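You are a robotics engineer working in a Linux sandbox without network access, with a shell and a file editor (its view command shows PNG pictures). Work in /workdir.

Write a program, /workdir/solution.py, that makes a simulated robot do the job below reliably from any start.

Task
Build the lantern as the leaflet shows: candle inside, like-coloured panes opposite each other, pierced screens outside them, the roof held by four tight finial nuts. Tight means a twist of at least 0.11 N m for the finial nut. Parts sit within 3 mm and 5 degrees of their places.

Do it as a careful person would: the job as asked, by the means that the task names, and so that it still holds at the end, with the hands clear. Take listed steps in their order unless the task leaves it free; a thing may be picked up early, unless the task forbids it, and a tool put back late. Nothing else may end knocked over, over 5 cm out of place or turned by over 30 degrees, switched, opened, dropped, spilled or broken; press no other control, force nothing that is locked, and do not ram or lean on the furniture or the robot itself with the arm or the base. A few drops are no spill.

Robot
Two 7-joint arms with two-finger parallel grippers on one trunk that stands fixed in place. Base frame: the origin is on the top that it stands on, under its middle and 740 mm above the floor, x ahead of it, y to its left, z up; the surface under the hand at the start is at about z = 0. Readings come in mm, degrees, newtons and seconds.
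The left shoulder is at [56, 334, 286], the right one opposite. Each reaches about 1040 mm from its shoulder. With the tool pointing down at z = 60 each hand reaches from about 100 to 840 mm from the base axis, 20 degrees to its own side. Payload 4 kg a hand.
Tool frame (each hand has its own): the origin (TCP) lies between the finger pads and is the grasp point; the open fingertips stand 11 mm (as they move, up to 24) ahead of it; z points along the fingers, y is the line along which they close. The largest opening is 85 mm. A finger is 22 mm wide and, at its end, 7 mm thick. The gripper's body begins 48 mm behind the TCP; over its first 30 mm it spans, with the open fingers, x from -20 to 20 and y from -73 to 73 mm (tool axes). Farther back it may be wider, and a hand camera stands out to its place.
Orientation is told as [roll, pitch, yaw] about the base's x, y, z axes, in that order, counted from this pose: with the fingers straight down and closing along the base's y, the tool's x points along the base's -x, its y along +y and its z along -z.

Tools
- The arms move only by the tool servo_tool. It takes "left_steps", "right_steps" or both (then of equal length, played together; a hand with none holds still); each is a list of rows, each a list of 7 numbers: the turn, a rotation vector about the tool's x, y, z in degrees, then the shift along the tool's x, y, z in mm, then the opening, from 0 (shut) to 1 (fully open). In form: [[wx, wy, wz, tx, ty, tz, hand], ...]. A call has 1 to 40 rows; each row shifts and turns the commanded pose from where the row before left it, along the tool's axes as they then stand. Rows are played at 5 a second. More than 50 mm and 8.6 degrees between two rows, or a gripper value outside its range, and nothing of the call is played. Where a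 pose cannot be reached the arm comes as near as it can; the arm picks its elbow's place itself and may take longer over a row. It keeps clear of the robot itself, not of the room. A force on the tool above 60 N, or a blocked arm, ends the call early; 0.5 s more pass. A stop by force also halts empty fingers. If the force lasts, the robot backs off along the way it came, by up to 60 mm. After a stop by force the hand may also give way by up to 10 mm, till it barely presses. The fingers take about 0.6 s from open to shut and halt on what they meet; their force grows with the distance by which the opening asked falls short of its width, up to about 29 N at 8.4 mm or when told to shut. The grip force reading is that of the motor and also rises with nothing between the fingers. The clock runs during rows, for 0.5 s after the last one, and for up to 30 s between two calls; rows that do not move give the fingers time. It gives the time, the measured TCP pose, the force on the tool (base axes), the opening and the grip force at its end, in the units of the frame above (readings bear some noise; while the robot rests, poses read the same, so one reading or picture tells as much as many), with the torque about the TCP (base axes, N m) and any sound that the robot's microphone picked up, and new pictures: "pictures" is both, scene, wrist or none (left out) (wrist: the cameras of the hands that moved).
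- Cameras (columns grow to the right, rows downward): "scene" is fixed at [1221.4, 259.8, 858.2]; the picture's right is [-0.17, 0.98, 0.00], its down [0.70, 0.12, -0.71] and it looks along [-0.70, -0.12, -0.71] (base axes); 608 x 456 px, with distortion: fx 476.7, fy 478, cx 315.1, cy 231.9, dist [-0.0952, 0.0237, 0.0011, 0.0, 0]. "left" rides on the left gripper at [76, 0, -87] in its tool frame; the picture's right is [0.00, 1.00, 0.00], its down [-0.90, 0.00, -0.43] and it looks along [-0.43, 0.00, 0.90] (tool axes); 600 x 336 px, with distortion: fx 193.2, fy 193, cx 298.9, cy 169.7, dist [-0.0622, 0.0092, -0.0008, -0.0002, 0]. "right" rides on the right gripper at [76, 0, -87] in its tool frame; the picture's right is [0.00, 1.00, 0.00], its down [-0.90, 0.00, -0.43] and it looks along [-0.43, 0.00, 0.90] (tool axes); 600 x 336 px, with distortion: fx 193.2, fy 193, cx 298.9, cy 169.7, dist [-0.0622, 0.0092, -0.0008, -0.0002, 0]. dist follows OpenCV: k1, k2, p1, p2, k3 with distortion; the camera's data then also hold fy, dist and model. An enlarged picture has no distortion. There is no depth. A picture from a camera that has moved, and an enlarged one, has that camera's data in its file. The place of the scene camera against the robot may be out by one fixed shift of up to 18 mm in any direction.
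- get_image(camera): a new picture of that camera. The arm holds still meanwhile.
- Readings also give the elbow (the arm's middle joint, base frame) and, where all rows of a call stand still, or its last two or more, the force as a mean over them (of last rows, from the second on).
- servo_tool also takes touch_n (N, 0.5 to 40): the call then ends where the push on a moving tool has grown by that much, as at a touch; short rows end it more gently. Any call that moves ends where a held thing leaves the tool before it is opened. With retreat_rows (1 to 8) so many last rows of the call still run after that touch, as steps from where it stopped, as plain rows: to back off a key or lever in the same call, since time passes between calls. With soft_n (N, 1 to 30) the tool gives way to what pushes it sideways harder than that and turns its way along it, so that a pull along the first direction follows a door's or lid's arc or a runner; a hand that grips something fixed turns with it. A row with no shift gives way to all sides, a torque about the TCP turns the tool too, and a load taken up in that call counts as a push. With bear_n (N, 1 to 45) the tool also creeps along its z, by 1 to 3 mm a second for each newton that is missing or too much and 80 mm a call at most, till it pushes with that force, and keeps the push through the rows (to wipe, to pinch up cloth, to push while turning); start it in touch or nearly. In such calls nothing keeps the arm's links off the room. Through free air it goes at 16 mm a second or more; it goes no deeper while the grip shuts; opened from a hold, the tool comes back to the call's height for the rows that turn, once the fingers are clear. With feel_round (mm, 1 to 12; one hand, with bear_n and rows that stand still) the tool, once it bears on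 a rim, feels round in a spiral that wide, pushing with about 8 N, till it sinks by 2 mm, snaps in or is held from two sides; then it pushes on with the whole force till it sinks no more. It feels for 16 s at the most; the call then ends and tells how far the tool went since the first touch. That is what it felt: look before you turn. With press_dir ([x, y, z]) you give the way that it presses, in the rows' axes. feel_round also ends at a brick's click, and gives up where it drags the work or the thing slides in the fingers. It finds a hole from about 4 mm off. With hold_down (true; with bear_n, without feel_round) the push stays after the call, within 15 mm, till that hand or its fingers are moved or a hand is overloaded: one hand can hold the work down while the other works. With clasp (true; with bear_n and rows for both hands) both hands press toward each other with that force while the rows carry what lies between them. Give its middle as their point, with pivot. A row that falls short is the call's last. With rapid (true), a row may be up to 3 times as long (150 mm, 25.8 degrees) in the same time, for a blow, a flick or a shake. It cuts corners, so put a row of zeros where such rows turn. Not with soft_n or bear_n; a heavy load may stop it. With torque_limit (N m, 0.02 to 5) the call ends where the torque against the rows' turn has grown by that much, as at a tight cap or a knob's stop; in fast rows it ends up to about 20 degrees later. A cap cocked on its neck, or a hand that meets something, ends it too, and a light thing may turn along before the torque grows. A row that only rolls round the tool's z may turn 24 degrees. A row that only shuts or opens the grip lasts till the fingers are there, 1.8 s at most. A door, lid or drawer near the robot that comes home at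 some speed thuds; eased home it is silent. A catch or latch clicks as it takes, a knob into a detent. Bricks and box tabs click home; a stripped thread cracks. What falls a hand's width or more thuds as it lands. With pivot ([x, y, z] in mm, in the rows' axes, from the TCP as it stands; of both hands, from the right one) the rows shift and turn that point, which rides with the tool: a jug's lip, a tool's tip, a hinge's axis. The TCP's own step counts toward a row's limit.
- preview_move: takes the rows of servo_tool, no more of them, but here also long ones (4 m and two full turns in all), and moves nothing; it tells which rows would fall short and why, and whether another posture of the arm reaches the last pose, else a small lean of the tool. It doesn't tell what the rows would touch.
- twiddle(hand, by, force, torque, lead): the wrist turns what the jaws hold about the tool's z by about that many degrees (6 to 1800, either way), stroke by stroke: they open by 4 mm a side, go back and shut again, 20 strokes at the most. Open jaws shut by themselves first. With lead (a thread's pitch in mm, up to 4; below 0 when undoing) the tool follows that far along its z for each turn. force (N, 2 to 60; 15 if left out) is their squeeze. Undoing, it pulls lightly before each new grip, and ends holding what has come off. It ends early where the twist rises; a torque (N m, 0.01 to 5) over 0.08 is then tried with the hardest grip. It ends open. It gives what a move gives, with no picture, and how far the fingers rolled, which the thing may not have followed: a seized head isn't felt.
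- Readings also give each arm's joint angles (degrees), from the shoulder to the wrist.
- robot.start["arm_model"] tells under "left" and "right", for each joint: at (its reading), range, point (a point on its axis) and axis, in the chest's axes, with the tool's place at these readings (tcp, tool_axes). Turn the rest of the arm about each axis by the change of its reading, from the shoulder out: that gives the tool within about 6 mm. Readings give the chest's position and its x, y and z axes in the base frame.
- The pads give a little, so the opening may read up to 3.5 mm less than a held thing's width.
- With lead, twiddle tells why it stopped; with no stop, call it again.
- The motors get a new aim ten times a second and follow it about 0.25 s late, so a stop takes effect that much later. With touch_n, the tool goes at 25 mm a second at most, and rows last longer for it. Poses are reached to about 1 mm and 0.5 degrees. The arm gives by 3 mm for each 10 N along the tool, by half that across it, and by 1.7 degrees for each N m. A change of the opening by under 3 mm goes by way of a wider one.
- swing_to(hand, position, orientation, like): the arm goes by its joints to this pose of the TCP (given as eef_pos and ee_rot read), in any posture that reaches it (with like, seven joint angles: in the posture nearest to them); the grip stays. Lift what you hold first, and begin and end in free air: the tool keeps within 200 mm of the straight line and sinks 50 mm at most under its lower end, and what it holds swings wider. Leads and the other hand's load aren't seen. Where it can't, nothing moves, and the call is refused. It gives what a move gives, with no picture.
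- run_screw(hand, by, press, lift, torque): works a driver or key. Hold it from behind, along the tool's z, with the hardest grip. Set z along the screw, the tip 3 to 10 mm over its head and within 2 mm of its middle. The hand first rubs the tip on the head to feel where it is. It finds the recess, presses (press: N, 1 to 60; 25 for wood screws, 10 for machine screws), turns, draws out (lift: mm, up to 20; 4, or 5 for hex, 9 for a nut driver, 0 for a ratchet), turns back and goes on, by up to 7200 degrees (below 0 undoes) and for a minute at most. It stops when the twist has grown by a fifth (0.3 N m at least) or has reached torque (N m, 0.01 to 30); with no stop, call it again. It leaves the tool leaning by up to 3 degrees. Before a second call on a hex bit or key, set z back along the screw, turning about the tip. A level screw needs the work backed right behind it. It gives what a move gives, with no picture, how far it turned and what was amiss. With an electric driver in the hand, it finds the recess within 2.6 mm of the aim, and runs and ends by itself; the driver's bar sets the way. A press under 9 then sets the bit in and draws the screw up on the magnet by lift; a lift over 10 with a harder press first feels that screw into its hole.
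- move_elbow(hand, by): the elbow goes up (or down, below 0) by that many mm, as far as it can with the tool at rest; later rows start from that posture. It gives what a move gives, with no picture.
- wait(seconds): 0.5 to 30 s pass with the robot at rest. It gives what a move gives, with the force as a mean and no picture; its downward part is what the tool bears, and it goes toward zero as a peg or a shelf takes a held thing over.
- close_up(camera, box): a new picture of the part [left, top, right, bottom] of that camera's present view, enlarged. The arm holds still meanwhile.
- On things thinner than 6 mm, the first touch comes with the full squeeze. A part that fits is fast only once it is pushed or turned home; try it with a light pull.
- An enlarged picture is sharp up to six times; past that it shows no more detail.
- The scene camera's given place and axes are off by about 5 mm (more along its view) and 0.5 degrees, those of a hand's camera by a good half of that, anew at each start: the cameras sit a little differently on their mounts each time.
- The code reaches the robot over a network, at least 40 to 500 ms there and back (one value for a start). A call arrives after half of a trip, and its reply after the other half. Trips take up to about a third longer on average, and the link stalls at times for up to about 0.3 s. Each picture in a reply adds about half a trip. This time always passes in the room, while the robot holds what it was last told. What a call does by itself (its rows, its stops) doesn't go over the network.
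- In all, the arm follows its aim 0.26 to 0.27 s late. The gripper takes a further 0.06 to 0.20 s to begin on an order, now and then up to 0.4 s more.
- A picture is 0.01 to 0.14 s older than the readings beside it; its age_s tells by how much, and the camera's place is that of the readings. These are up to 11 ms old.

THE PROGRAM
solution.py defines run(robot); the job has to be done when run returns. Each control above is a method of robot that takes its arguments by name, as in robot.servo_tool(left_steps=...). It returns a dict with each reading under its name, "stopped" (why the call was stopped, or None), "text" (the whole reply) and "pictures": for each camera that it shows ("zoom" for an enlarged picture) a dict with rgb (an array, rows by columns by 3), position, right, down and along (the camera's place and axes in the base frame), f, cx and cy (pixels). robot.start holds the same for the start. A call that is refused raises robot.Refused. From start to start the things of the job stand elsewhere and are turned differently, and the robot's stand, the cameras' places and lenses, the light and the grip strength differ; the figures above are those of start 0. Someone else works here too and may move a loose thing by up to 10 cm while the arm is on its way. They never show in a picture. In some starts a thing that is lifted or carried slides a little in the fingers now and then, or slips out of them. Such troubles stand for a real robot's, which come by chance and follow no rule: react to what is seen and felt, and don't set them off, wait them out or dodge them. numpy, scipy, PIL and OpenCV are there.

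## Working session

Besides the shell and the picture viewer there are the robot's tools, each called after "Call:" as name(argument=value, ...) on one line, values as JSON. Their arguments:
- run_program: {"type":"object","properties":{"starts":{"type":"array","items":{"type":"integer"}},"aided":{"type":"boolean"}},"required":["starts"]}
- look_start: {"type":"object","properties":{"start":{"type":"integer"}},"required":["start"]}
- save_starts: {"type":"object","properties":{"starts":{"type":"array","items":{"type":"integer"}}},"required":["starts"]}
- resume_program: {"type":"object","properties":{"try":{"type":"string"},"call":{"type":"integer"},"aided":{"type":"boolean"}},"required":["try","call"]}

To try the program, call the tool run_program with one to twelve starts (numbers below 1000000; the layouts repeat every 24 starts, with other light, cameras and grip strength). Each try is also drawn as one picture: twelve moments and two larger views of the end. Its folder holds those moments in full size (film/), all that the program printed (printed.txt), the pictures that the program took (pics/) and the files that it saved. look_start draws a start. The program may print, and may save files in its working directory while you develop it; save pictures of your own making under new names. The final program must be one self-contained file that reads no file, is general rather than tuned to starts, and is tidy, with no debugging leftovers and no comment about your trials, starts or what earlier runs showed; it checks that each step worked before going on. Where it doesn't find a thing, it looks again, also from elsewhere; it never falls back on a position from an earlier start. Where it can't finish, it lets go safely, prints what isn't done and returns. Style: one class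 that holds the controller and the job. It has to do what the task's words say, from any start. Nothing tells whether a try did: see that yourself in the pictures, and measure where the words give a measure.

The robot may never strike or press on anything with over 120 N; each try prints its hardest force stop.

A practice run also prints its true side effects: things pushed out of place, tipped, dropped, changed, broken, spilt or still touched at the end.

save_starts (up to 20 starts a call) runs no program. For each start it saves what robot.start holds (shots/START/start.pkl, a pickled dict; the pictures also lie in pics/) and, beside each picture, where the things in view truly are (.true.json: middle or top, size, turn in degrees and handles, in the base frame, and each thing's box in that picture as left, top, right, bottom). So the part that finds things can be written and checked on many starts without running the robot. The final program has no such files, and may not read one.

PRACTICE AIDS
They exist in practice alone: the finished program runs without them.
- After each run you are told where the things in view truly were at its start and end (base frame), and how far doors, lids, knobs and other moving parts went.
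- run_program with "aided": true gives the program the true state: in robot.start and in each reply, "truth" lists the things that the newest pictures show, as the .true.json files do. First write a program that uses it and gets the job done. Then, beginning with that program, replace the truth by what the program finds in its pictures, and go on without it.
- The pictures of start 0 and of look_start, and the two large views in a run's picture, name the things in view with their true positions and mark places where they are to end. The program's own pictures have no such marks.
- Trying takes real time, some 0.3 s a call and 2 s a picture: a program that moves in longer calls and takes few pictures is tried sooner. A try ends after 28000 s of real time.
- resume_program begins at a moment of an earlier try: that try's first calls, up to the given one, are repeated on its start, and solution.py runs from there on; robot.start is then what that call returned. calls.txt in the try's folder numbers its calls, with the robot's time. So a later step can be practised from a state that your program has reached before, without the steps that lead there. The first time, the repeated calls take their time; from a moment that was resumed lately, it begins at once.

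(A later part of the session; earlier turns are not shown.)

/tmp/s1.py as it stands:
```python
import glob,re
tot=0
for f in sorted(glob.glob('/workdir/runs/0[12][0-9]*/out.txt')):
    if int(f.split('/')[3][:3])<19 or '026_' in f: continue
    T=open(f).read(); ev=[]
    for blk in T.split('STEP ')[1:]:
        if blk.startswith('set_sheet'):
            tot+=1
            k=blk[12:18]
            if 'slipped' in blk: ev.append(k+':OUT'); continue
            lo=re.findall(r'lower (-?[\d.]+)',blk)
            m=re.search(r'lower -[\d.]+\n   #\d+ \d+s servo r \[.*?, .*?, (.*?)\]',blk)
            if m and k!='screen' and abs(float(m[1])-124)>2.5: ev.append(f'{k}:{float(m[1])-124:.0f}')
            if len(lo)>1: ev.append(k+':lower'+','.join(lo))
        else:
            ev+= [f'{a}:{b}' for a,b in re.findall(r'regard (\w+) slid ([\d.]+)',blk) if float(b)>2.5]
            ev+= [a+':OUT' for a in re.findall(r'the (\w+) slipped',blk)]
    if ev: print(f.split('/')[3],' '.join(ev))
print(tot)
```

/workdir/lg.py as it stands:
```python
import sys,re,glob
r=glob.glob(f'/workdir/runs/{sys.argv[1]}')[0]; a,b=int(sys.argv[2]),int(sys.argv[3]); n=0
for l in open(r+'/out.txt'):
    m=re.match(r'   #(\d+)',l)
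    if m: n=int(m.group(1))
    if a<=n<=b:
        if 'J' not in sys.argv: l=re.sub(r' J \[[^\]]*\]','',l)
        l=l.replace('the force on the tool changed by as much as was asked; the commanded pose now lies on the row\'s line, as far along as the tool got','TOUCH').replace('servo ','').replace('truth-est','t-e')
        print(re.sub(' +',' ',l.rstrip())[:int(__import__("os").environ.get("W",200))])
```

Call:
run_program(starts=[60,61,62,63,64,65,66,67,68,69,70,71])

```text
start 60: the program ran to its end; ended at 1599 s after 400 calls; force stops 0; side effects: none; picture: runs/027_start60/film.png
truly, at the start (base frame, mm): lantern frame middle [307.0, 173.0, 80.0], turned 25.0 degrees; pierced screen middle [222.0, -201.0, 70.0], turned -46.0 degrees; pierced screen middle [260.0, -165.0, 70.0], turned -46.0 degrees; pierced screen middle [297.0, -128.0, 70.0], turned -46.0 degrees; pierced screen middle [334.0, -92.0, 70.0], turned -46.0 degrees; orange pane middle [132.0, -107.0, 70.0], turned -46.0 degrees; purple pane middle [170.0, -71.0, 70.0], turned -46.0 degrees; orange pane middle [207.0, -34.0, 70.0], turned -46.0 degrees; purple pane middle [244.0, 2.0, 70.0], turned -46.0 degrees; pillar candle middle [684.0, 481.0, 43.0], turned 93.0 degrees; lantern roof middle [544.0, 272.0, 48.0], turned -134.0 degrees; finial nut middle [454.0, 22.0, 15.0], turned -172.0 degrees; finial nut middle [686.0, 97.0, 15.0], turned -136.0 degrees; finial nut middle [735.0, 158.0, 15.0], turned 176.0 degrees; finial nut middle [787.0, 260.0, 23.0], turned 1.0 degrees; lantern leaflet middle [441.0, 531.0, 133.0], turned 31.0 degrees
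truly, at the end (base frame, mm): lantern frame middle [307.0, 172.0, 80.0], turned 24.0 degrees; pierced screen middle [360.0, 196.0, 80.0], turned -66.0 degrees; pierced screen middle [331.0, 119.0, 80.0], turned -156.0 degrees; pierced screen middle [254.0, 149.0, 80.0], turned -66.0 degrees; pierced screen middle [284.0, 225.0, 80.0], turned -156.0 degrees; orange pane middle [328.0, 126.0, 80.0], turned -156.0 degrees; purple pane middle [354.0, 193.0, 80.0], turned -66.0 degrees; orange pane middle [286.0, 218.0, 80.0], turned -156.0 degrees; purple pane middle [261.0, 152.0, 80.0], turned -66.0 degrees; lantern roof middle [306.0, 172.0, 186.0], turned -156.0 degrees; finial nut middle [335.0, 243.0, 164.0], turned -154.0 degrees; finial nut middle [279.0, 101.0, 164.0], turned -179.0 degrees; finial nut middle [236.0, 200.0, 164.0], turned 135.0 degrees; finial nut middle [378.0, 144.0, 164.0], turned 22.0 degrees; lantern leaflet middle [441.0, 531.0, 133.0], turned 31.0 degrees; lantern roof board middle [612.0, 263.0, 4.0], turned 46.0 degrees
The lantern is built. 400 calls

start 61: the program ran to its end; ended at 1559 s after 419 calls; force stops 0; side effects: none; picture: runs/027_start61/film.png
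truly, at the start (base frame, mm): lantern frame middle [385.0, 108.0, 80.0], turned 129.0 degrees; pierced screen middle [273.0, -235.0, 70.0], turned -42.0 degrees; pierced screen middle [308.0, -197.0, 70.0], turned -42.0 degrees; pierced screen middle [343.0, -159.0, 70.0], turned -42.0 degrees; pierced screen middle [378.0, -120.0, 70.0], turned -42.0 degrees; orange pane middle [178.0, -147.0, 70.0], turned -42.0 degrees; purple pane middle [213.0, -109.0, 70.0], turned -42.0 degrees; orange pane middle [248.0, -70.0, 70.0], turned -42.0 degrees; purple pane middle [283.0, -32.0, 70.0], turned -42.0 degrees; pillar candle middle [696.0, 410.0, 43.0], turned 176.0 degrees; lantern roof middle [586.0, 260.0, 48.0], turned -137.0 degrees; finial nut middle [553.0, 1.0, 15.0], turned 168.0 degrees; finial nut middle [643.0, 31.0, 15.0], turned -65.0 degrees; finial nut middle [759.0, 123.0, 11.0], turned 39.0 degrees; finial nut middle [722.0, 307.0, 23.0], turned 153.0 degrees; lantern leaflet middle [470.0, 523.0, 133.0], turned 62.0 degrees
truly, at the end (base frame, mm): lantern frame middle [384.0, 108.0, 80.0], turned 128.0 degrees; pierced screen middle [429.0, 144.0, 80.0], turned -52.0 degrees; pierced screen middle [418.0, 62.0, 80.0], turned -142.0 degrees; pierced screen middle [339.0, 72.0, 80.0], turned -52.0 degrees; pierced screen middle [348.0, 153.0, 80.0], turned -142.0 degrees; orange pane middle [415.0, 67.0, 80.0], turned -142.0 degrees; purple pane middle [424.0, 140.0, 80.0], turned -52.0 degrees; purple pane middle [344.0, 77.0, 80.0], turned -52.0 degrees; pillar candle middle [384.0, 108.0, 61.0], turned 173.0 degrees; lantern roof middle [383.0, 108.0, 186.0], turned -142.0 degrees; finial nut middle [393.0, 184.0, 164.0], turned -169.0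 degrees; finial nut middle [374.0, 32.0, 164.0], turned -62.0 degrees; finial nut middle [459.0, 98.0, 164.0], turned -97.0 degrees; finial nut middle [308.0, 117.0, 164.0], turned 139.0 degrees; lantern leaflet middle [470.0, 523.0, 133.0], turned 62.0 degrees; lantern sheet board middle [276.0, -136.0, 15.0], turned 47.0 degrees
The lantern is built. 419 calls

start 62: the program ran to its end; ended at 1728 s after 421 calls; force stops 0; side effects: none; picture: runs/027_start62/film.png
truly, at the start (base frame, mm): lantern frame middle [352.0, 130.0, 80.0], turned 123.0 degrees; pierced screen middle [253.0, -228.0, 70.0], turned -53.0 degrees; pierced screen middle [295.0, -196.0, 70.0], turned -53.0 degrees; pierced screen middle [336.0, -165.0, 70.0], turned -53.0 degrees; pierced screen middle [378.0, -134.0, 70.0], turned -53.0 degrees; orange pane middle [176.0, -123.0, 70.0], turned -53.0 degrees; purple pane middle [217.0, -92.0, 70.0], turned -53.0 degrees; orange pane middle [259.0, -61.0, 70.0], turned -53.0 degrees; purple pane middle [300.0, -29.0, 70.0], turned -53.0 degrees; pillar candle middle [737.0, 432.0, 43.0], turned -118.0 degrees; lantern roof middle [565.0, 194.0, 48.0], turned 141.0 degrees; finial nut middle [650.0, 70.0, 23.0], turned -57.0 degrees; finial nut middle [685.0, 87.0, 23.0], turned 41.0 degrees; finial nut middle [761.0, 137.0, 23.0], turned 42.0 degrees; finial nut middle [768.0, 369.0, 15.0], turned 46.0 degrees; lantern leaflet middle [466.0, 479.0, 133.0], turned 55.0 degrees
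truly, at the end (base frame, mm): lantern frame middle [351.0, 131.0, 80.0], turned 124.0 degrees; pierced screen middle [399.0, 164.0, 80.0], turned -56.0 degrees; pierced screen middle [383.0, 82.0, 80.0], turned -146.0 degrees; pierced screen middle [303.0, 100.0, 80.0], turned -56.0 degrees; pierced screen middle [319.0, 180.0, 80.0], turned -146.0 degrees; orange pane middle [379.0, 89.0, 80.0], turned -146.0 degrees; purple pane middle [394.0, 160.0, 80.0], turned -56.0 degrees; orange pane middle [323.0, 173.0, 80.0], turned -146.0 degrees; purple pane middle [308.0, 104.0, 80.0], turned -56.0 degrees; pillar candle middle [350.0, 132.0, 61.0], turned -120.0 degrees; lantern roof middle [351.0, 132.0, 186.0], turned 124.0 degrees; finial nut middle [366.0, 206.0, 164.0], turned 178.0 degrees; finial nut middle [336.0, 57.0, 164.0], turned 28.0 degrees; finial nut middle [426.0, 116.0, 164.0], turned 102.0 degrees; finial nut middle [276.0, 147.0, 164.0], turned 21.0 degrees; lantern leaflet middle [466.0, 479.0, 133.0], turned 55.0 degrees
TROUBLE 57 the candle has been moved
The lantern is built. 421 calls

start 63: the program ran to its end; ended at 1652 s after 394 calls; force stops 0; side effects: none; picture: runs/027_start63/film.png
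truly, at the start (base frame, mm): lantern frame middle [395.0, 110.0, 80.0], turned -65.0 degrees; pierced screen middle [277.0, -240.0, 70.0], turned -44.0 degrees; pierced screen middle [314.0, -203.0, 70.0], turned -44.0 degrees; pierced screen middle [350.0, -166.0, 70.0], turned -44.0 degrees; pierced screen middle [387.0, -129.0, 70.0], turned -44.0 degrees; orange pane middle [185.0, -148.0, 70.0], turned -44.0 degrees; purple pane middle [222.0, -111.0, 70.0], turned -44.0 degrees; orange pane middle [258.0, -74.0, 70.0], turned -44.0 degrees; purple pane middle [295.0, -37.0, 70.0], turned -44.0 degrees; pillar candle middle [729.0, 418.0, 43.0], turned -106.0 degrees; lantern roof middle [565.0, 243.0, 48.0], turned -135.0 degrees; finial nut middle [624.0, 153.0, 23.0], turned -58.0 degrees; finial nut middle [716.0, 165.0, 23.0], turned -125.0 degrees; finial nut middle [699.0, 210.0, 23.0], turned 106.0 degrees; finial nut middle [834.0, 249.0, 15.0], turned 59.0 degrees; lantern leaflet middle [482.0, 511.0, 133.0], turned 48.0 degrees
truly, at the end (base frame, mm): lantern frame middle [395.0, 110.0, 80.0], turned -66.0 degrees; pierced screen middle [447.0, 133.0, 80.0], turned -66.0 degrees; pierced screen middle [418.0, 57.0, 80.0], turned -157.0 degrees; pierced screen middle [341.0, 87.0, 80.0], turned -66.0 degrees; pierced screen middle [372.0, 163.0, 80.0], turned -156.0 degrees; orange pane middle [415.0, 63.0, 80.0], turned -156.0 degrees; purple pane middle [442.0, 130.0, 80.0], turned -66.0 degrees; purple pane middle [348.0, 90.0, 80.0], turned -67.0 degrees; pillar candle middle [395.0, 110.0, 61.0], turned -172.0 degrees; lantern roof middle [395.0, 110.0, 186.0], turned -157.0 degrees; finial nut middle [423.0, 181.0, 164.0], turned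 -72.0 degrees; finial nut middle [324.0, 138.0, 164.0], turned -151.0 degrees; finial nut middle [367.0, 39.0, 164.0], turned 85.0 degrees; finial nut middle [466.0, 82.0, 164.0], turned -32.0 degrees; lantern leaflet middle [482.0, 511.0, 133.0], turned 48.0 degrees; lantern sheet board middle [285.0, -140.0, 15.0], turned 45.0 degrees
The lantern is built. 394 calls

start 64: the program ran to its end; ended at 1691 s after 400 calls; force stops 0; side effects: none; picture: runs/027_start64/film.png
truly, at the start (base frame, mm): lantern frame middle [365.0, 124.0, 80.0], turned 169.0 degrees; pierced screen middle [278.0, -244.0, 70.0], turned -40.0 degrees; pierced screen middle [312.0, -204.0, 70.0], turned -40.0 degrees; pierced screen middle [346.0, -165.0, 70.0], turned -40.0 degrees; pierced screen middle [379.0, -125.0, 70.0], turned -40.0 degrees; orange pane middle [180.0, -159.0, 70.0], turned -40.0 degrees; purple pane middle [214.0, -119.0, 70.0], turned -40.0 degrees; orange pane middle [247.0, -80.0, 70.0], turned -40.0 degrees; purple pane middle [281.0, -40.0, 70.0], turned -40.0 degrees; pillar candle middle [683.0, 328.0, 51.0], turned 152.0 degrees; lantern roof middle [573.0, 233.0, 48.0], turned -135.0 degrees; finial nut middle [553.0, 25.0, 15.0], turned -71.0 degrees; finial nut middle [597.0, -12.0, 15.0], turned 180.0 degrees; finial nut middle [688.0, 190.0, 23.0], turned -159.0 degrees; finial nut middle [750.0, 257.0, 23.0], turned 138.0 degrees; lantern roof board middle [640.0, 223.0, 4.0], turned 45.0 degrees
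truly, at the end (base frame, mm): lantern frame middle [364.0, 124.0, 80.0], turned 169.0 degrees; pierced screen middle [421.0, 113.0, 80.0], turned -101.0 degrees; pierced screen middle [352.0, 67.0, 80.0], turned 169.0 degrees; pierced screen middle [307.0, 136.0, 80.0], turned -101.0 degrees; orange pane middle [414.0, 114.0, 80.0], turned -101.0 degrees; purple pane middle [354.0, 75.0, 80.0], turned 169.0 degrees; pillar candle middle [364.0, 123.0, 61.0], turned 110.0 degrees; lantern roof middle [364.0, 124.0, 186.0], turned -101.0 degrees; finial nut middle [321.0, 187.0, 164.0], turned -147.0 degrees; finial nut middle [407.0, 61.0, 164.0], turned -169.0 degrees; finial nut middle [300.0, 81.0, 164.0], turned 159.0 degrees; finial nut middle [427.0, 167.0, 164.0], turned 134.0 degrees; lantern leaflet middle [504.0, 502.0, 133.0], turned 46.0 degrees; lantern sheet board middle [278.0, -145.0, 15.0], turned 49.0 degrees
TROUBLE 256 the fingers missed the nut
The lantern is built. 400 calls

start 65: the program ran to its end; ended at 1687 s after 433 calls; force stops 0; side effects: none; picture: runs/027_start65/film.png
truly, at the start (base frame, mm): lantern frame middle [360.0, 137.0, 80.0], turned 81.0 degrees; pierced screen middle [262.0, -240.0, 70.0], turned -43.0 degrees; pierced screen middle [298.0, -202.0, 70.0], turned -43.0 degrees; pierced screen middle [333.0, -164.0, 70.0], turned -43.0 degrees; pierced screen middle [368.0, -126.0, 70.0], turned -43.0 degrees; orange pane middle [168.0, -151.0, 70.0], turned -43.0 degrees; purple pane middle [203.0, -113.0, 70.0], turned -43.0 degrees; orange pane middle [239.0, -75.0, 70.0], turned -43.0 degrees; purple pane middle [274.0, -37.0, 70.0], turned -43.0 degrees; pillar candle middle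 [697.0, 322.0, 51.0], turned 144.0 degrees; lantern roof middle [568.0, 244.0, 48.0], turned -136.0 degrees; finial nut middle [716.0, 61.0, 15.0], turned -66.0 degrees; finial nut middle [756.0, 94.0, 15.0], turned -3.0 degrees; finial nut middle [744.0, 211.0, 23.0], turned 67.0 degrees; finial nut middle [731.0, 273.0, 23.0], turned -72.0 degrees; lantern leaflet middle [497.0, 494.0, 133.0], turned 53.0 degrees
truly, at the end (base frame, mm): lantern frame middle [359.0, 137.0, 80.0], turned 79.0 degrees; pierced screen middle [371.0, 194.0, 80.0], turned 169.0 degrees; pierced screen middle [417.0, 126.0, 80.0], turned -101.0 degrees; pierced screen middle [348.0, 81.0, 80.0], turned 169.0 degrees; pierced screen middle [303.0, 148.0, 80.0], turned -101.0 degrees; orange pane middle [410.0, 128.0, 80.0], turned -101.0 degrees; purple pane middle [350.0, 87.0, 80.0], turned 169.0 degrees; pillar candle middle [360.0, 137.0, 61.0], turned 106.0 degrees; lantern roof middle [359.0, 138.0, 186.0], turned -101.0 degrees; finial nut middle [296.0, 94.0, 164.0], turned 123.0 degrees; finial nut middle [423.0, 180.0, 164.0], turned 48.0 degrees; finial nut middle [402.0, 74.0, 164.0], turned -6.0 degrees; finial nut middle [317.0, 200.0, 164.0], turned -96.0 degrees; lantern leaflet middle [497.0, 494.0, 133.0], turned 53.0 degrees; lantern sheet board middle [268.0, -137.0, 15.0], turned 47.0 degrees
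TROUBLE 387 the nut has been moved
The lantern is built. 433 calls

start 66: the program ran to its end; ended at 1783 s after 427 calls; force stops 0; side effects: none; picture: runs/027_start66/film.png
truly, at the start (base frame, mm): lantern frame middle [450.0, 45.0, 80.0], turned -102.0 degrees; pierced screen middle [266.0, -234.0, 70.0], turned -44.0 degrees; pierced screen middle [303.0, -196.0, 70.0], turned -44.0 degrees; pierced screen middle [339.0, -159.0, 70.0], turned -44.0 degrees; pierced screen middle [375.0, -122.0, 70.0], turned -44.0 degrees; orange pane middle [174.0, -142.0, 70.0], turned -44.0 degrees; purple pane middle [210.0, -105.0, 70.0], turned -44.0 degrees; orange pane middle [247.0, -68.0, 70.0], turned -44.0 degrees; purple pane middle [283.0, -30.0, 70.0], turned -44.0 degrees; pillar candle middle [677.0, 351.0, 51.0], turned -88.0 degrees; lantern roof middle [572.0, 243.0, 48.0], turned -132.0 degrees; finial nut middle [572.0, -21.0, 15.0], turned 158.0 degrees; finial nut middle [740.0, 76.0, 15.0], turned -71.0 degrees; finial nut middle [723.0, 200.0, 23.0], turned -132.0 degrees; finial nut middle [695.0, 274.0, 23.0], turned 12.0 degrees; lantern sheet board middle [275.0, -132.0, 15.0], turned 46.0 degrees
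truly, at the end (base frame, mm): lantern frame middle [450.0, 44.0, 80.0], turned -100.0 degrees; pierced screen middle [460.0, 101.0, 80.0], turned 170.0 degrees; pierced screen middle [507.0, 33.0, 80.0], turned -100.0 degrees; pierced screen middle [440.0, -13.0, 80.0], turned 170.0 degrees; pierced screen middle [393.0, 54.0, 80.0], turned -100.0 degrees; orange pane middle [501.0, 35.0, 80.0], turned -100.0 degrees; purple pane middle [458.0, 94.0, 80.0], turned 170.0 degrees; orange pane middle [401.0, 53.0, 80.0], turned -100.0 degrees; purple pane middle [441.0, -5.0, 80.0], turned 170.0 degrees; pillar candle middle [449.0, 43.0, 61.0], turned -127.0 degrees; lantern roof middle [450.0, 43.0, 186.0], turned -100.0 degrees; finial nut middle [406.0, 107.0, 164.0], turned 124.0 degrees; finial nut middle [513.0, 88.0, 164.0], turned 26.0 degrees; finial nut middle [387.0, 0.0, 164.0], turned 146.0 degrees; finial nut middle [494.0, -19.0, 164.0], turned -4.0 degrees; lantern leaflet middle [485.0, 478.0, 133.0], turned 49.0 degrees
TROUBLE 381 the nut has been moved
The lantern is built. 427 calls

start 67: the program ran to its end; ended at 1675 s after 457 calls; force stops 0; side effects: none; picture: runs/027_start67/film.png
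truly, at the start (base frame, mm): lantern frame middle [466.0, 14.0, 80.0], turned 98.0 degrees; pierced screen middle [231.0, -216.0, 70.0], turned -41.0 degrees; pierced screen middle [265.0, -177.0, 70.0], turned -41.0 degrees; pierced screen middle [299.0, -137.0, 70.0], turned -41.0 degrees; pierced screen middle [333.0, -98.0, 70.0], turned -41.0 degrees; orange pane middle [133.0, -130.0, 70.0], turned -41.0 degrees; purple pane middle [167.0, -91.0, 70.0], turned -41.0 degrees; orange pane middle [201.0, -52.0, 70.0], turned -41.0 degrees; purple pane middle [235.0, -12.0, 70.0], turned -41.0 degrees; pillar candle middle [723.0, 283.0, 51.0], turned 168.0 degrees; lantern roof middle [547.0, 239.0, 48.0], turned -8.0 degrees; finial nut middle [597.0, 97.0, 23.0], turned 106.0 degrees; finial nut middle [652.0, 143.0, 23.0], turned -39.0 degrees; finial nut middle [786.0, 164.0, 11.0], turned -165.0 degrees; finial nut middle [731.0, 390.0, 15.0], turned -161.0 degrees; lantern leaflet middle [412.0, 513.0, 133.0], turned 44.0 degrees
truly, at the end (base frame, mm): lantern frame middle [466.0, 15.0, 80.0], turned 98.0 degrees; pierced screen middle [525.0, 22.0, 80.0], turned -82.0 degrees; pierced screen middle [474.0, -43.0, 80.0], turned -172.0 degrees; pierced screen middle [410.0, 6.0, 80.0], turned -82.0 degrees; pierced screen middle [458.0, 72.0, 80.0], turned -172.0 degrees; orange pane middle [474.0, -35.0, 80.0], turned -172.0 degrees; purple pane middle [517.0, 22.0, 80.0], turned -83.0 degrees; purple pane middle [417.0, 8.0, 80.0], turned -82.0 degrees; pillar candle middle [466.0, 16.0, 61.0], turned 87.0 degrees; lantern roof middle [467.0, 14.0, 186.0], turned -83.0 degrees; finial nut middle [513.0, 75.0, 164.0], turned 31.0 degrees; finial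 nut middle [420.0, -46.0, 164.0], turned -72.0 degrees; finial nut middle [527.0, -32.0, 164.0], turned 148.0 degrees; finial nut middle [406.0, 61.0, 164.0], turned -159.0 degrees; lantern leaflet middle [412.0, 513.0, 133.0], turned 44.0 degrees; lantern roof board middle [621.0, 239.0, 4.0], turned 45.0 degrees
TROUBLE 286 the nut has been moved
The lantern is built. 457 calls

start 68: the program ran to its end; ended at 2191 s after 802 calls; force stops 0; side effects: none; picture: runs/027_start68/film.png
truly, at the start (base frame, mm): lantern frame middle [466.0, 46.0, 80.0], turned -72.0 degrees; pierced screen middle [257.0, -236.0, 70.0], turned -44.0 degrees; pierced screen middle [293.0, -198.0, 70.0], turned -44.0 degrees; pierced screen middle [329.0, -161.0, 70.0], turned -44.0 degrees; pierced screen middle [365.0, -123.0, 70.0], turned -44.0 degrees; orange pane middle [164.0, -145.0, 70.0], turned -44.0 degrees; purple pane middle [200.0, -107.0, 70.0], turned -44.0 degrees; orange pane middle [236.0, -70.0, 70.0], turned -44.0 degrees; purple pane middle [272.0, -32.0, 70.0], turned -44.0 degrees; pillar candle middle [785.0, 368.0, 43.0], turned -132.0 degrees; lantern roof middle [554.0, 248.0, 48.0], turned -63.0 degrees; finial nut middle [666.0, 62.0, 23.0], turned 130.0 degrees; finial nut middle [745.0, 140.0, 23.0], turned 26.0 degrees; finial nut middle [714.0, 214.0, 23.0], turned -31.0 degrees; finial nut middle [858.0, 261.0, 15.0], turned -116.0 degrees; lantern sheet board middle [265.0, -134.0, 15.0], turned 46.0 degrees
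truly, at the end (base frame, mm): lantern frame middle [464.0, 47.0, 80.0], turned -72.0 degrees; pierced screen middle [519.0, 66.0, 80.0], turned -72.0 degrees; pierced screen middle [483.0, -7.0, 80.0], turned -161.0 degrees; pierced screen middle [410.0, 29.0, 80.0], turned -72.0 degrees; pierced screen middle [446.0, 103.0, 80.0], turned -162.0 degrees; orange pane middle [480.0, -2.0, 80.0], turned -162.0 degrees; purple pane middle [513.0, 64.0, 80.0], turned -72.0 degrees; orange pane middle [449.0, 95.0, 80.0], turned -162.0 degrees; purple pane middle [416.0, 31.0, 80.0], turned -72.0 degrees; pillar candle middle [464.0, 49.0, 61.0], turned 147.0 degrees; lantern roof middle [465.0, 48.0, 186.0], turned -72.0 degrees; finial nut middle [498.0, 116.0, 164.0], turned 113.0 degrees; finial nut middle [396.0, 82.0, 164.0], turned -6.0 degrees; finial nut middle [430.0, -21.0, 164.0], turned -50.0 degrees; finial nut middle [945.0, 277.0, 15.0], turned -116.0 degrees; lantern leaflet middle [455.0, 497.0, 133.0], turned 32.0 degrees
TROUBLE 356 the nut has been moved
TROUBLE 444 the nut was not found
TROUBLE 532 the nut was not found
TROUBLE 622 the nut was not found
TROUBLE 710 the nut was not found
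TROUBLE 800 the nut was not found
Not done: nut 4, tightening nut 4 802 calls

start 69: the program ran to its end; ended at 1606 s after 451 calls; force stops 0; side effects: none; picture: runs/027_start69/film.png
truly, at the start (base frame, mm): lantern frame middle [491.0, 35.0, 80.0], turned -70.0 degrees; pierced screen middle [268.0, -246.0, 70.0], turned -49.0 degrees; pierced screen middle [307.0, -212.0, 70.0], turned -49.0 degrees; pierced screen middle [347.0, -178.0, 70.0], turned -49.0 degrees; pierced screen middle [386.0, -144.0, 70.0], turned -49.0 degrees; orange pane middle [184.0, -147.0, 70.0], turned -49.0 degrees; purple pane middle [223.0, -113.0, 70.0], turned -49.0 degrees; orange pane middle [263.0, -79.0, 70.0], turned -49.0 degrees; purple pane middle [302.0, -45.0, 70.0], turned -49.0 degrees; pillar candle middle [617.0, 361.0, 51.0], turned -172.0 degrees; lantern roof middle [573.0, 233.0, 48.0], turned -135.0 degrees; finial nut middle [697.0, 49.0, 15.0], turned -172.0 degrees; finial nut middle [759.0, 107.0, 15.0], turned 43.0 degrees; finial nut middle [701.0, 243.0, 23.0], turned 119.0 degrees; finial nut middle [772.0, 321.0, 15.0], turned 89.0 degrees; lantern sheet board middle [285.0, -145.0, 15.0], turned 41.0 degrees
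truly, at the end (base frame, mm): lantern frame middle [490.0, 33.0, 80.0], turned -69.0 degrees; pierced screen middle [545.0, 53.0, 80.0], turned -69.0 degrees; pierced screen middle [510.0, -21.0, 80.0], turned -159.0 degrees; pierced screen middle [436.0, 14.0, 80.0], turned -69.0 degrees; pierced screen middle [470.0, 88.0, 80.0], turned -160.0 degrees; orange pane middle [507.0, -14.0, 80.0], turned -159.0 degrees; purple pane middle [538.0, 51.0, 80.0], turned -69.0 degrees; orange pane middle [472.0, 80.0, 80.0], turned -159.0 degrees; purple pane middle [443.0, 16.0, 80.0], turned -69.0 degrees; pillar candle middle [491.0, 32.0, 61.0], turned 178.0 degrees; lantern roof middle [490.0, 33.0, 186.0], turned -160.0 degrees; finial nut middle [459.0, -36.0, 164.0], turned 128.0 degrees; finial nut middle [423.0, 113.0, 15.0], turned 17.0 degrees; finial nut middle [522.0, 103.0, 164.0], turned 94.0 degrees; finial nut middle [421.0, 65.0, 164.0], turned 113.0 degrees; lantern leaflet middle [477.0, 486.0, 133.0], turned 58.0 degrees
TROUBLE 378 the nut slipped out of the fingers
TROUBLE 395 the nut slipped out of the fingers
TROUBLE 431 no nut can be taken
TROUBLE 437 no nut can be taken
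TROUBLE 443 no nut can be taken
TROUBLE 449 no nut can be taken
Not done: nut 4, tightening nut 4 451 calls

start 70: the program ran to its end; ended at 1596 s after 426 calls; force stops 0; side effects: none; picture: runs/027_start70/film.png
truly, at the start (base frame, mm): lantern frame middle [425.0, 25.0, 80.0], turned 65.0 degrees; pierced screen middle [269.0, -240.0, 70.0], turned -45.0 degrees; pierced screen middle [306.0, -203.0, 70.0], turned -45.0 degrees; pierced screen middle [343.0, -166.0, 70.0], turned -45.0 degrees; pierced screen middle [380.0, -129.0, 70.0], turned -45.0 degrees; orange pane middle [178.0, -147.0, 70.0], turned -45.0 degrees; purple pane middle [215.0, -110.0, 70.0], turned -45.0 degrees; orange pane middle [252.0, -74.0, 70.0], turned -45.0 degrees; purple pane middle [289.0, -37.0, 70.0], turned -45.0 degrees; pillar candle middle [784.0, 405.0, 22.0], turned -52.0 degrees; lantern roof middle [578.0, 241.0, 48.0], turned 44.0 degrees; finial nut middle [621.0, 32.0, 15.0], turned -116.0 degrees; finial nut middle [719.0, 229.0, 23.0], turned -87.0 degrees; finial nut middle [770.0, 120.0, 15.0], turned -121.0 degrees; finial nut middle [777.0, 287.0, 23.0], turned 93.0 degrees; lantern leaflet middle [457.0, 476.0, 133.0], turned 48.0 degrees
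truly, at the end (base frame, mm): lantern frame middle [425.0, 28.0, 80.0], turned 67.0 degrees; pierced screen middle [447.0, 82.0, 80.0], turned 157.0 degrees; pierced screen middle [480.0, 6.0, 80.0], turned -113.0 degrees; pierced screen middle [403.0, -26.0, 80.0], turned 158.0 degrees; pierced screen middle [373.0, 51.0, 80.0], turned -113.0 degrees; purple pane middle [445.0, 76.0, 80.0], turned 157.0 degrees; orange pane middle [378.0, 48.0, 80.0], turned -113.0 degrees; purple pane middle [406.0, -19.0, 80.0], turned 157.0 degrees; pillar candle middle [425.0, 29.0, 61.0], turned -105.0 degrees; lantern roof middle [425.0, 28.0, 186.0], turned 67.0 degrees; finial nut middle [396.0, 99.0, 164.0], turned -100.0 degrees; finial nut middle [455.0, -42.0, 164.0], turned -93.0 degrees; finial nut middle [496.0, 57.0, 164.0], turned -86.0 degrees; finial nut middle [355.0, -1.0, 164.0], turned 39.0 degrees; lantern leaflet middle [457.0, 476.0, 133.0], turned 48.0 degrees; lantern sheet board middle [279.0, -138.0, 15.0], turned 45.0 degrees
The lantern is built. 426 calls

start 71: the program ran to its end; ended at 1580 s after 397 calls; force stops 0; side effects: none; picture: runs/027_start71/film.png
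truly, at the start (base frame, mm): lantern frame middle [484.0, -5.0, 80.0], turned 90.0 degrees; pierced screen middle [280.0, -240.0, 70.0], turned -40.0 degrees; pierced screen middle [313.0, -201.0, 70.0], turned -40.0 degrees; pierced screen middle [347.0, -161.0, 70.0], turned -40.0 degrees; pierced screen middle [381.0, -122.0, 70.0], turned -40.0 degrees; orange pane middle [181.0, -155.0, 70.0], turned -40.0 degrees; purple pane middle [215.0, -115.0, 70.0], turned -40.0 degrees; orange pane middle [249.0, -76.0, 70.0], turned -40.0 degrees; purple pane middle [283.0, -36.0, 70.0], turned -40.0 degrees; pillar candle middle [714.0, 387.0, 43.0], turned -113.0 degrees; lantern roof middle [557.0, 237.0, 48.0], turned -139.0 degrees; finial nut middle [600.0, 144.0, 23.0], turned -54.0 degrees; finial nut middle [707.0, 37.0, 15.0], turned -108.0 degrees; finial nut middle [710.0, 132.0, 23.0], turned -13.0 degrees; finial nut middle [815.0, 242.0, 15.0], turned 157.0 degrees; lantern sheet board middle [281.0, -138.0, 15.0], turned 50.0 degrees
truly, at the end (base frame, mm): lantern frame middle [484.0, -5.0, 80.0], turned 90.0 degrees; pierced screen middle [484.0, 53.0, 80.0], turned 180.0 degrees; pierced screen middle [543.0, -6.0, 80.0], turned -90.0 degrees; pierced screen middle [484.0, -63.0, 80.0], turned 180.0 degrees; pierced screen middle [426.0, -5.0, 80.0], turned -90.0 degrees; orange pane middle [536.0, -6.0, 80.0], turned -90.0 degrees; purple pane middle [484.0, 47.0, 80.0], turned 180.0 degrees; orange pane middle [433.0, -5.0, 80.0], turned -90.0 degrees; purple pane middle [484.0, -57.0, 80.0], turned 180.0 degrees; pillar candle middle [484.0, -6.0, 61.0], turned -144.0 degrees; lantern roof middle [484.0, -6.0, 186.0], turned 180.0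 degrees; finial nut middle [430.0, 49.0, 164.0], turned -66.0 degrees; finial nut middle [430.0, -59.0, 164.0], turned -144.0 degrees; finial nut middle [538.0, -59.0, 164.0], turned 1.0 degrees; finial nut middle [538.0, 49.0, 164.0], turned 160.0 degrees; lantern leaflet middle [469.0, 468.0, 133.0], turned 51.0 degrees
The lantern is built. 397 calls
```

```bash
cd /workdir; cp -r src src_v5; grep -c "leant" runs/027*/out.txt | grep -v ":0"; W=160 python3 lg.py 027_start69 368 433 | grep -v "^ match" | cut -c1-150
```

```text
 #368 1357s l [751.1, 113.5, 254.8] [-1.3, 12.2, 141.4] o 35.0 F [0.4, 0.6, -0.6]
 #369 1358s move_ l [751.0, 113.5, 255.0] [-1.3, 12.2, 141.4] o 35.0 F [0.3, -0.3, -0.8] left hand out of reach, approached as far as the arm can: row
 #370 1360s l [751.0, 112.9, 85.9] [-0.1, 8.1, 140.3] o 35.0 F [-0.4, -0.2, 0.5]
 confirm nut True [-0. 0.1 0. ]
 #372 1361s l [751.8, 112.6, 79.1] [-0.1, 8.1, 140.3] o 35.0 F [0.1, 0.2, 0.1]
 #373 1365s l [757.0, 108.1, 25.9] [-0.1, 8.0, 139.8] o 35.0 F [0.3, 0.6, 0.9]
 #374 1367s l [757.2, 108.0, 26.5] [0.1, 7.9, 139.8] o 21.6 F [0.1, 0.0, 0.1]
 confirm nut True [-0.1 0.3 0. ]
 #376 1368s l [757.2, 108.0, 46.8] [0.1, 7.9, 139.8] o 21.6 F [-0.2, -0.3, -0.1]
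 regard nut slid 0.3
 #378 1372s l [727.8, 129.4, 283.7] [0.0, 9.7, 150.8] o 0.0 F [0.1, -0.2, 0.3] heard: thud | stopped in row 9 (left hand): the held thing left the too
nut 4: the nut slipped out of the fingers
 #379 1375s l [440.6, 401.1, 374.8] [0.1, -0.2, 179.8] o 0.0 F [-0.1, -0.1, -0.1]
 #380 1376s r [339.9, -370.3, 375.6] [-0.1, -0.3, -180.0] o 0.0 F [-0.4, -0.1, -0.1]
STEP set_nut [] # 380 cpu 82
 #381 1380s l [619.2, 48.3, 297.9] [-0.1, 0.0, 153.2] o 85.2 F [0.8, 0.9, -0.1]
 #383 1383s l [679.5, 234.9, 297.4] [0.3, 0.1, 170.9] o 85.2 F [1.0, 0.3, 0.3]
 inspect left nut True [760.2 107.5 0. ] y0.0 t0.0
 choose nut None 0.1s
STEP restage ['left'] # 384 cpu 85
 choose nut ('take tw-17 lean8 hold', '[ 2.1 0. 26.9] y180.0 t172.0', 'put [572. 232. 8.] y180.0 t0.0 tw44 lean8') 5.0s
 #385 1393s l [751.7, 113.6, 254.8] [-1.6, 12.5, 141.4] o 35.8 F [0.2, -0.7, 1.0]
 #386 1394s move_ l [751.6, 113.5, 254.8] [-1.6, 12.5, 141.4] o 35.8 F [-0.3, 1.1, -0.6] left hand out of reach, approached as far as the arm can: row
 #387 1396s l [754.0, 114.0, 86.1] [0.2, 8.2, 140.0] o 35.8 F [0.2, -0.6, -0.4]
 confirm nut True [-0.1 0.4 0. ]
 #389 1397s l [753.2, 113.3, 78.3] [0.2, 8.2, 140.0] o 35.8 F [0.5, 0.1, -0.5]
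 #390 1401s l [758.7, 109.1, 27.0] [-0.1, 7.8, 139.9] o 35.8 F [0.6, -0.4, 0.2]
 #391 1402s l [758.8, 109.1, 27.1] [-0.1, 7.8, 139.9] o 21.3 F [0.3, -0.1, 1.0]
 confirm nut True [-0.5 0.5 0. ]
 #393 1404s l [758.8, 109.0, 46.7] [-0.1, 7.8, 139.9] o 21.3 F [0.4, -0.6, -0.4]
 regard nut slid 0.5
 #395 1410s l [570.2, 233.1, 81.4] [0.1, 7.9, -179.9] o 0.1 F [0.0, 0.3, 0.0] heard: thud, thud | stopped in row 20 (left hand): the held thing left t
nut 4: the nut slipped out of the fingers
 #396 1413s l [439.8, 399.3, 374.6] [0.0, 0.1, -179.9] o 0.1 F [0.2, -1.2, -0.5]
 #397 1415s r [339.9, -370.3, 375.7] [-0.1, -0.3, -180.0] o 0.0 F [-0.1, -0.8, -0.2]
STEP set_nut [] # 397 cpu 92
 #398 1418s l [621.2, 49.3, 297.6] [0.0, -0.1, 153.6] o 85.2 F [0.6, 0.2, 0.0]
 #400 1421s l [679.4, 237.6, 297.3] [0.2, 0.0, 171.4] o 85.2 F [0.2, -0.8, 0.1]
 inspect left nut False [759.7 108.4 0. ] y140.0 t0.0
STEP sweep ['left'] # 401 cpu 93
 #402 1424s l [750.2, 134.3, 362.2] [0.1, 20.0, 164.1] o 85.2 F [-0.3, -0.6, -0.3]
 #404 1427s l [654.8, 209.7, 379.3] [-0.1, 3.2, 168.6] o 85.2 F [-1.0, -0.5, -0.8]
 #406 1429s l [582.4, 142.7, 383.2] [0.0, -0.4, 160.5] o 85.2 F [0.4, -0.2, 0.3]
 #408 1431s l [668.1, 67.5, 369.3] [0.3, 11.5, 156.8] o 85.2 F [-0.1, 1.2, 1.3]
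STEP sweep ['left'] # 409 cpu 95
 #410 1435s l [361.4, 371.5, 383.5] [-0.1, 0.0, -172.0] o 85.2 F [-0.3, -0.2, 0.9]
 #412 1438s l [520.2, 394.4, 381.9] [-0.2, -0.1, -172.1] o 85.2 F [-0.1, 0.0, 0.4]
 #414 1440s l [664.2, 414.9, 378.0] [-0.2, 3.3, -172.1] o 85.2 F [-0.5, -0.9, -0.6]
 #416 1443s l [639.4, 142.4, 377.2] [0.1, 3.5, 162.1] o 85.2 F [-0.9, -0.1, 0.5]
 #418 1446s l [499.1, -94.2, 379.1] [0.0, 3.7, 136.1] o 85.2 F [0.4, -0.3, 0.3]
 #420 1449s l [394.6, 8.4, 383.5] [0.1, 0.1, 136.0] o 85.2 F [0.3, 0.0, 0.3]
 #422 1452s l [501.9, 187.7, 383.8] [-0.1, 0.0, 162.0] o 85.2 F [-0.7, -0.3, 0.3]
 #424 1454s l [350.5, 235.9, 384.1] [-0.1, 0.0, 162.0] o 85.2 F [-0.2, -0.3, -0.4]
 #426 1456s l [279.7, 118.6, 382.1] [0.2, -0.1, 136.0] o 85.2 F [-0.4, 0.0, 0.1]
 #428 1459s l [256.0, 139.8, 298.9] [0.2, -0.1, 136.0] o 85.2 F [-0.4, 0.1, -0.1]
 #430 1461s l [418.6, 231.3, 298.4] [0.1, -0.1, 164.4] o 85.2 F [-0.1, 0.0, 0.2]
 inspect left nut True [422.5 113. 0. ] y0.0 t0.0
 choose nut None 0.1s
STEP restage ['left'] # 431 cpu 99
 choose nut None 7.4s
 choose nut None 10.1s
 choose nut None 9.9s
nut 4: no nut can be taken
 #432 1493s l [439.9, 401.3, 376.9] [-0.1, 0.2, -179.9] o 85.2 F [-0.4, -0.2, -0.1]
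 #433 1495s r [339.8, -370.2, 375.8] [-0.2, 0.2, -180.0] o 0.0 F [-0.1, 0.5, 0.5]
STEP set_nut [] # 433 cpu 127
```

```bash
cd /workdir && W=160 python3 lg.py 027_start68 348 376 | cut -c1-150; python3 /tmp/s1.py | grep 027_
```

```text
 #348 1373s l [440.4, 399.7, 375.0] [-0.1, 0.1, 179.8] o 0.0 F [-0.2, 1.0, -0.2]
STEP set_nut [] # 348 cpu 64
 #349 1377s l [745.8, 163.6, 284.3] [0.0, 11.2, 166.0] o 85.3 F [0.3, -0.5, 0.0]
 #351 1380s l [766.5, 365.3, 284.4] [-0.1, 11.0, -177.2] o 85.3 F [-0.3, 0.3, 0.8]
 match #350 nut 0.87 [857.2 261.1 0. ] y0.0 t0.0
 match #352 nut 0.91 [857.2 261.1 0. ] y0.0 t0.0
 inspect left nut True [857.2 261.1 0. ] y0.0 t0.0
 choose nut None 0.1s
STEP restage ['left'] # 352 cpu 66
 choose nut ('take tw36 lean24 hold', '[ 7.5 0. 28.9] y180.0 t156.0', 'put [552. 248. 8.] y90.0 t0.0 tw-100 lean24') 8.6s
 #353 1393s l [826.5, 257.3, 254.5] [4.8, 23.7, -158.7] o 34.9 F [0.1, -0.5, 0.2]
 #354 1394s move_ l [826.5, 257.3, 254.6] [4.8, 23.7, -158.7] o 34.9 F [0.1, -0.1, 0.8] left hand out of reach, approached as far as the arm can: row 
 #355 1396s l [823.8, 254.7, 84.4] [-0.2, 23.7, -170.0] o 34.9 F [-0.1, 0.4, 0.3]
 match #356 nut 0.00 [855.2 265.1 0. ] y-170.0 t0.0
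 confirm nut False [0. 0. 0.]
nut 4: the nut has been moved
 #357 1401s l [439.9, 395.3, 376.9] [0.1, 0.0, -179.8] o 34.9 F [-0.5, -0.2, 0.5]
 #358 1402s r [339.6, -370.2, 375.6] [-0.1, -0.1, 179.8] o 0.0 F [-0.3, -0.2, -0.2]
STEP set_nut [] # 358 cpu 76
 #359 1406s l [754.5, 164.6, 283.9] [-0.1, 11.9, 166.9] o 85.4 F [-0.5, -0.5, -0.9]
 #361 1409s l [771.1, 370.4, 285.8] [-0.1, 11.9, -176.7] o 85.4 F [0.3, -0.3, 0.3]
 match #360 nut 0.03 [845.4 302.3 10.8] y-135.3 t88.0
 match #362 nut 0.17 [845.4 302.3 10.8] y-135.3 t88.0
 inspect left nut False [857.2 261.1 0. ] y-170.0 t0.0
STEP sweep ['left'] # 362 cpu 78
 #363 1413s l [856.4, 266.8, 356.1] [0.2, 32.4, 175.7] o 85.4 F [-0.3, -0.3, -0.7]
 #365 1415s l [760.2, 340.4, 363.7] [0.1, 17.6, -179.1] o 85.4 F [0.4, 0.2, 1.0]
 #367 1418s l [670.3, 270.0, 377.2] [-0.1, 4.4, 174.5] o 85.4 F [0.5, 0.3, -0.5]
 #369 1421s l [766.2, 197.3, 362.1] [0.0, 19.8, 169.6] o 85.4 F [-0.3, -0.7, 0.3]
 #371 1424s l [948.0, 156.6, 271.3] [0.0, 45.0, 169.1] o 85.4 F [0.6, -1.4, 0.4]
 #372 1425s move_ l [947.9, 156.6, 271.3] [0.1, 45.0, 169.1] o 85.4 F [-0.7, 0.5, -0.4] left hand out of reach, approached as far as the arm can: row 
 #373 1426s l [947.9, 156.6, 271.3] [0.1, 45.0, 169.1] o 85.4 F [0.2, -0.2, -0.5]
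 #375 1430s l [815.1, 361.5, 276.8] [-0.1, 19.0, -177.7] o 85.4 F [0.2, 0.0, -0.1]
 match #374 nut 0.00 [945.2 276.9 0. ] y0.0 t0.0
 match #376 nut 0.87 [945.2 276.9 0. ] y0.0 t0.0
 inspect left nut False [936. 276. 8.] y-170.0 t0.0
STEP sweep ['left'] # 376 cpu 81
027_start60 nut:3.1
027_start63 orange:13
027_start65 candle:5.3 orange:lower11.1,-5.2 orange:4 purple:4
027_start66 orange:10 screen:lower10.9,-5.1 nut:8.3
027_start67 orange:lower8.9,-5.3
027_start69 nut:OUT nut:OUT
```

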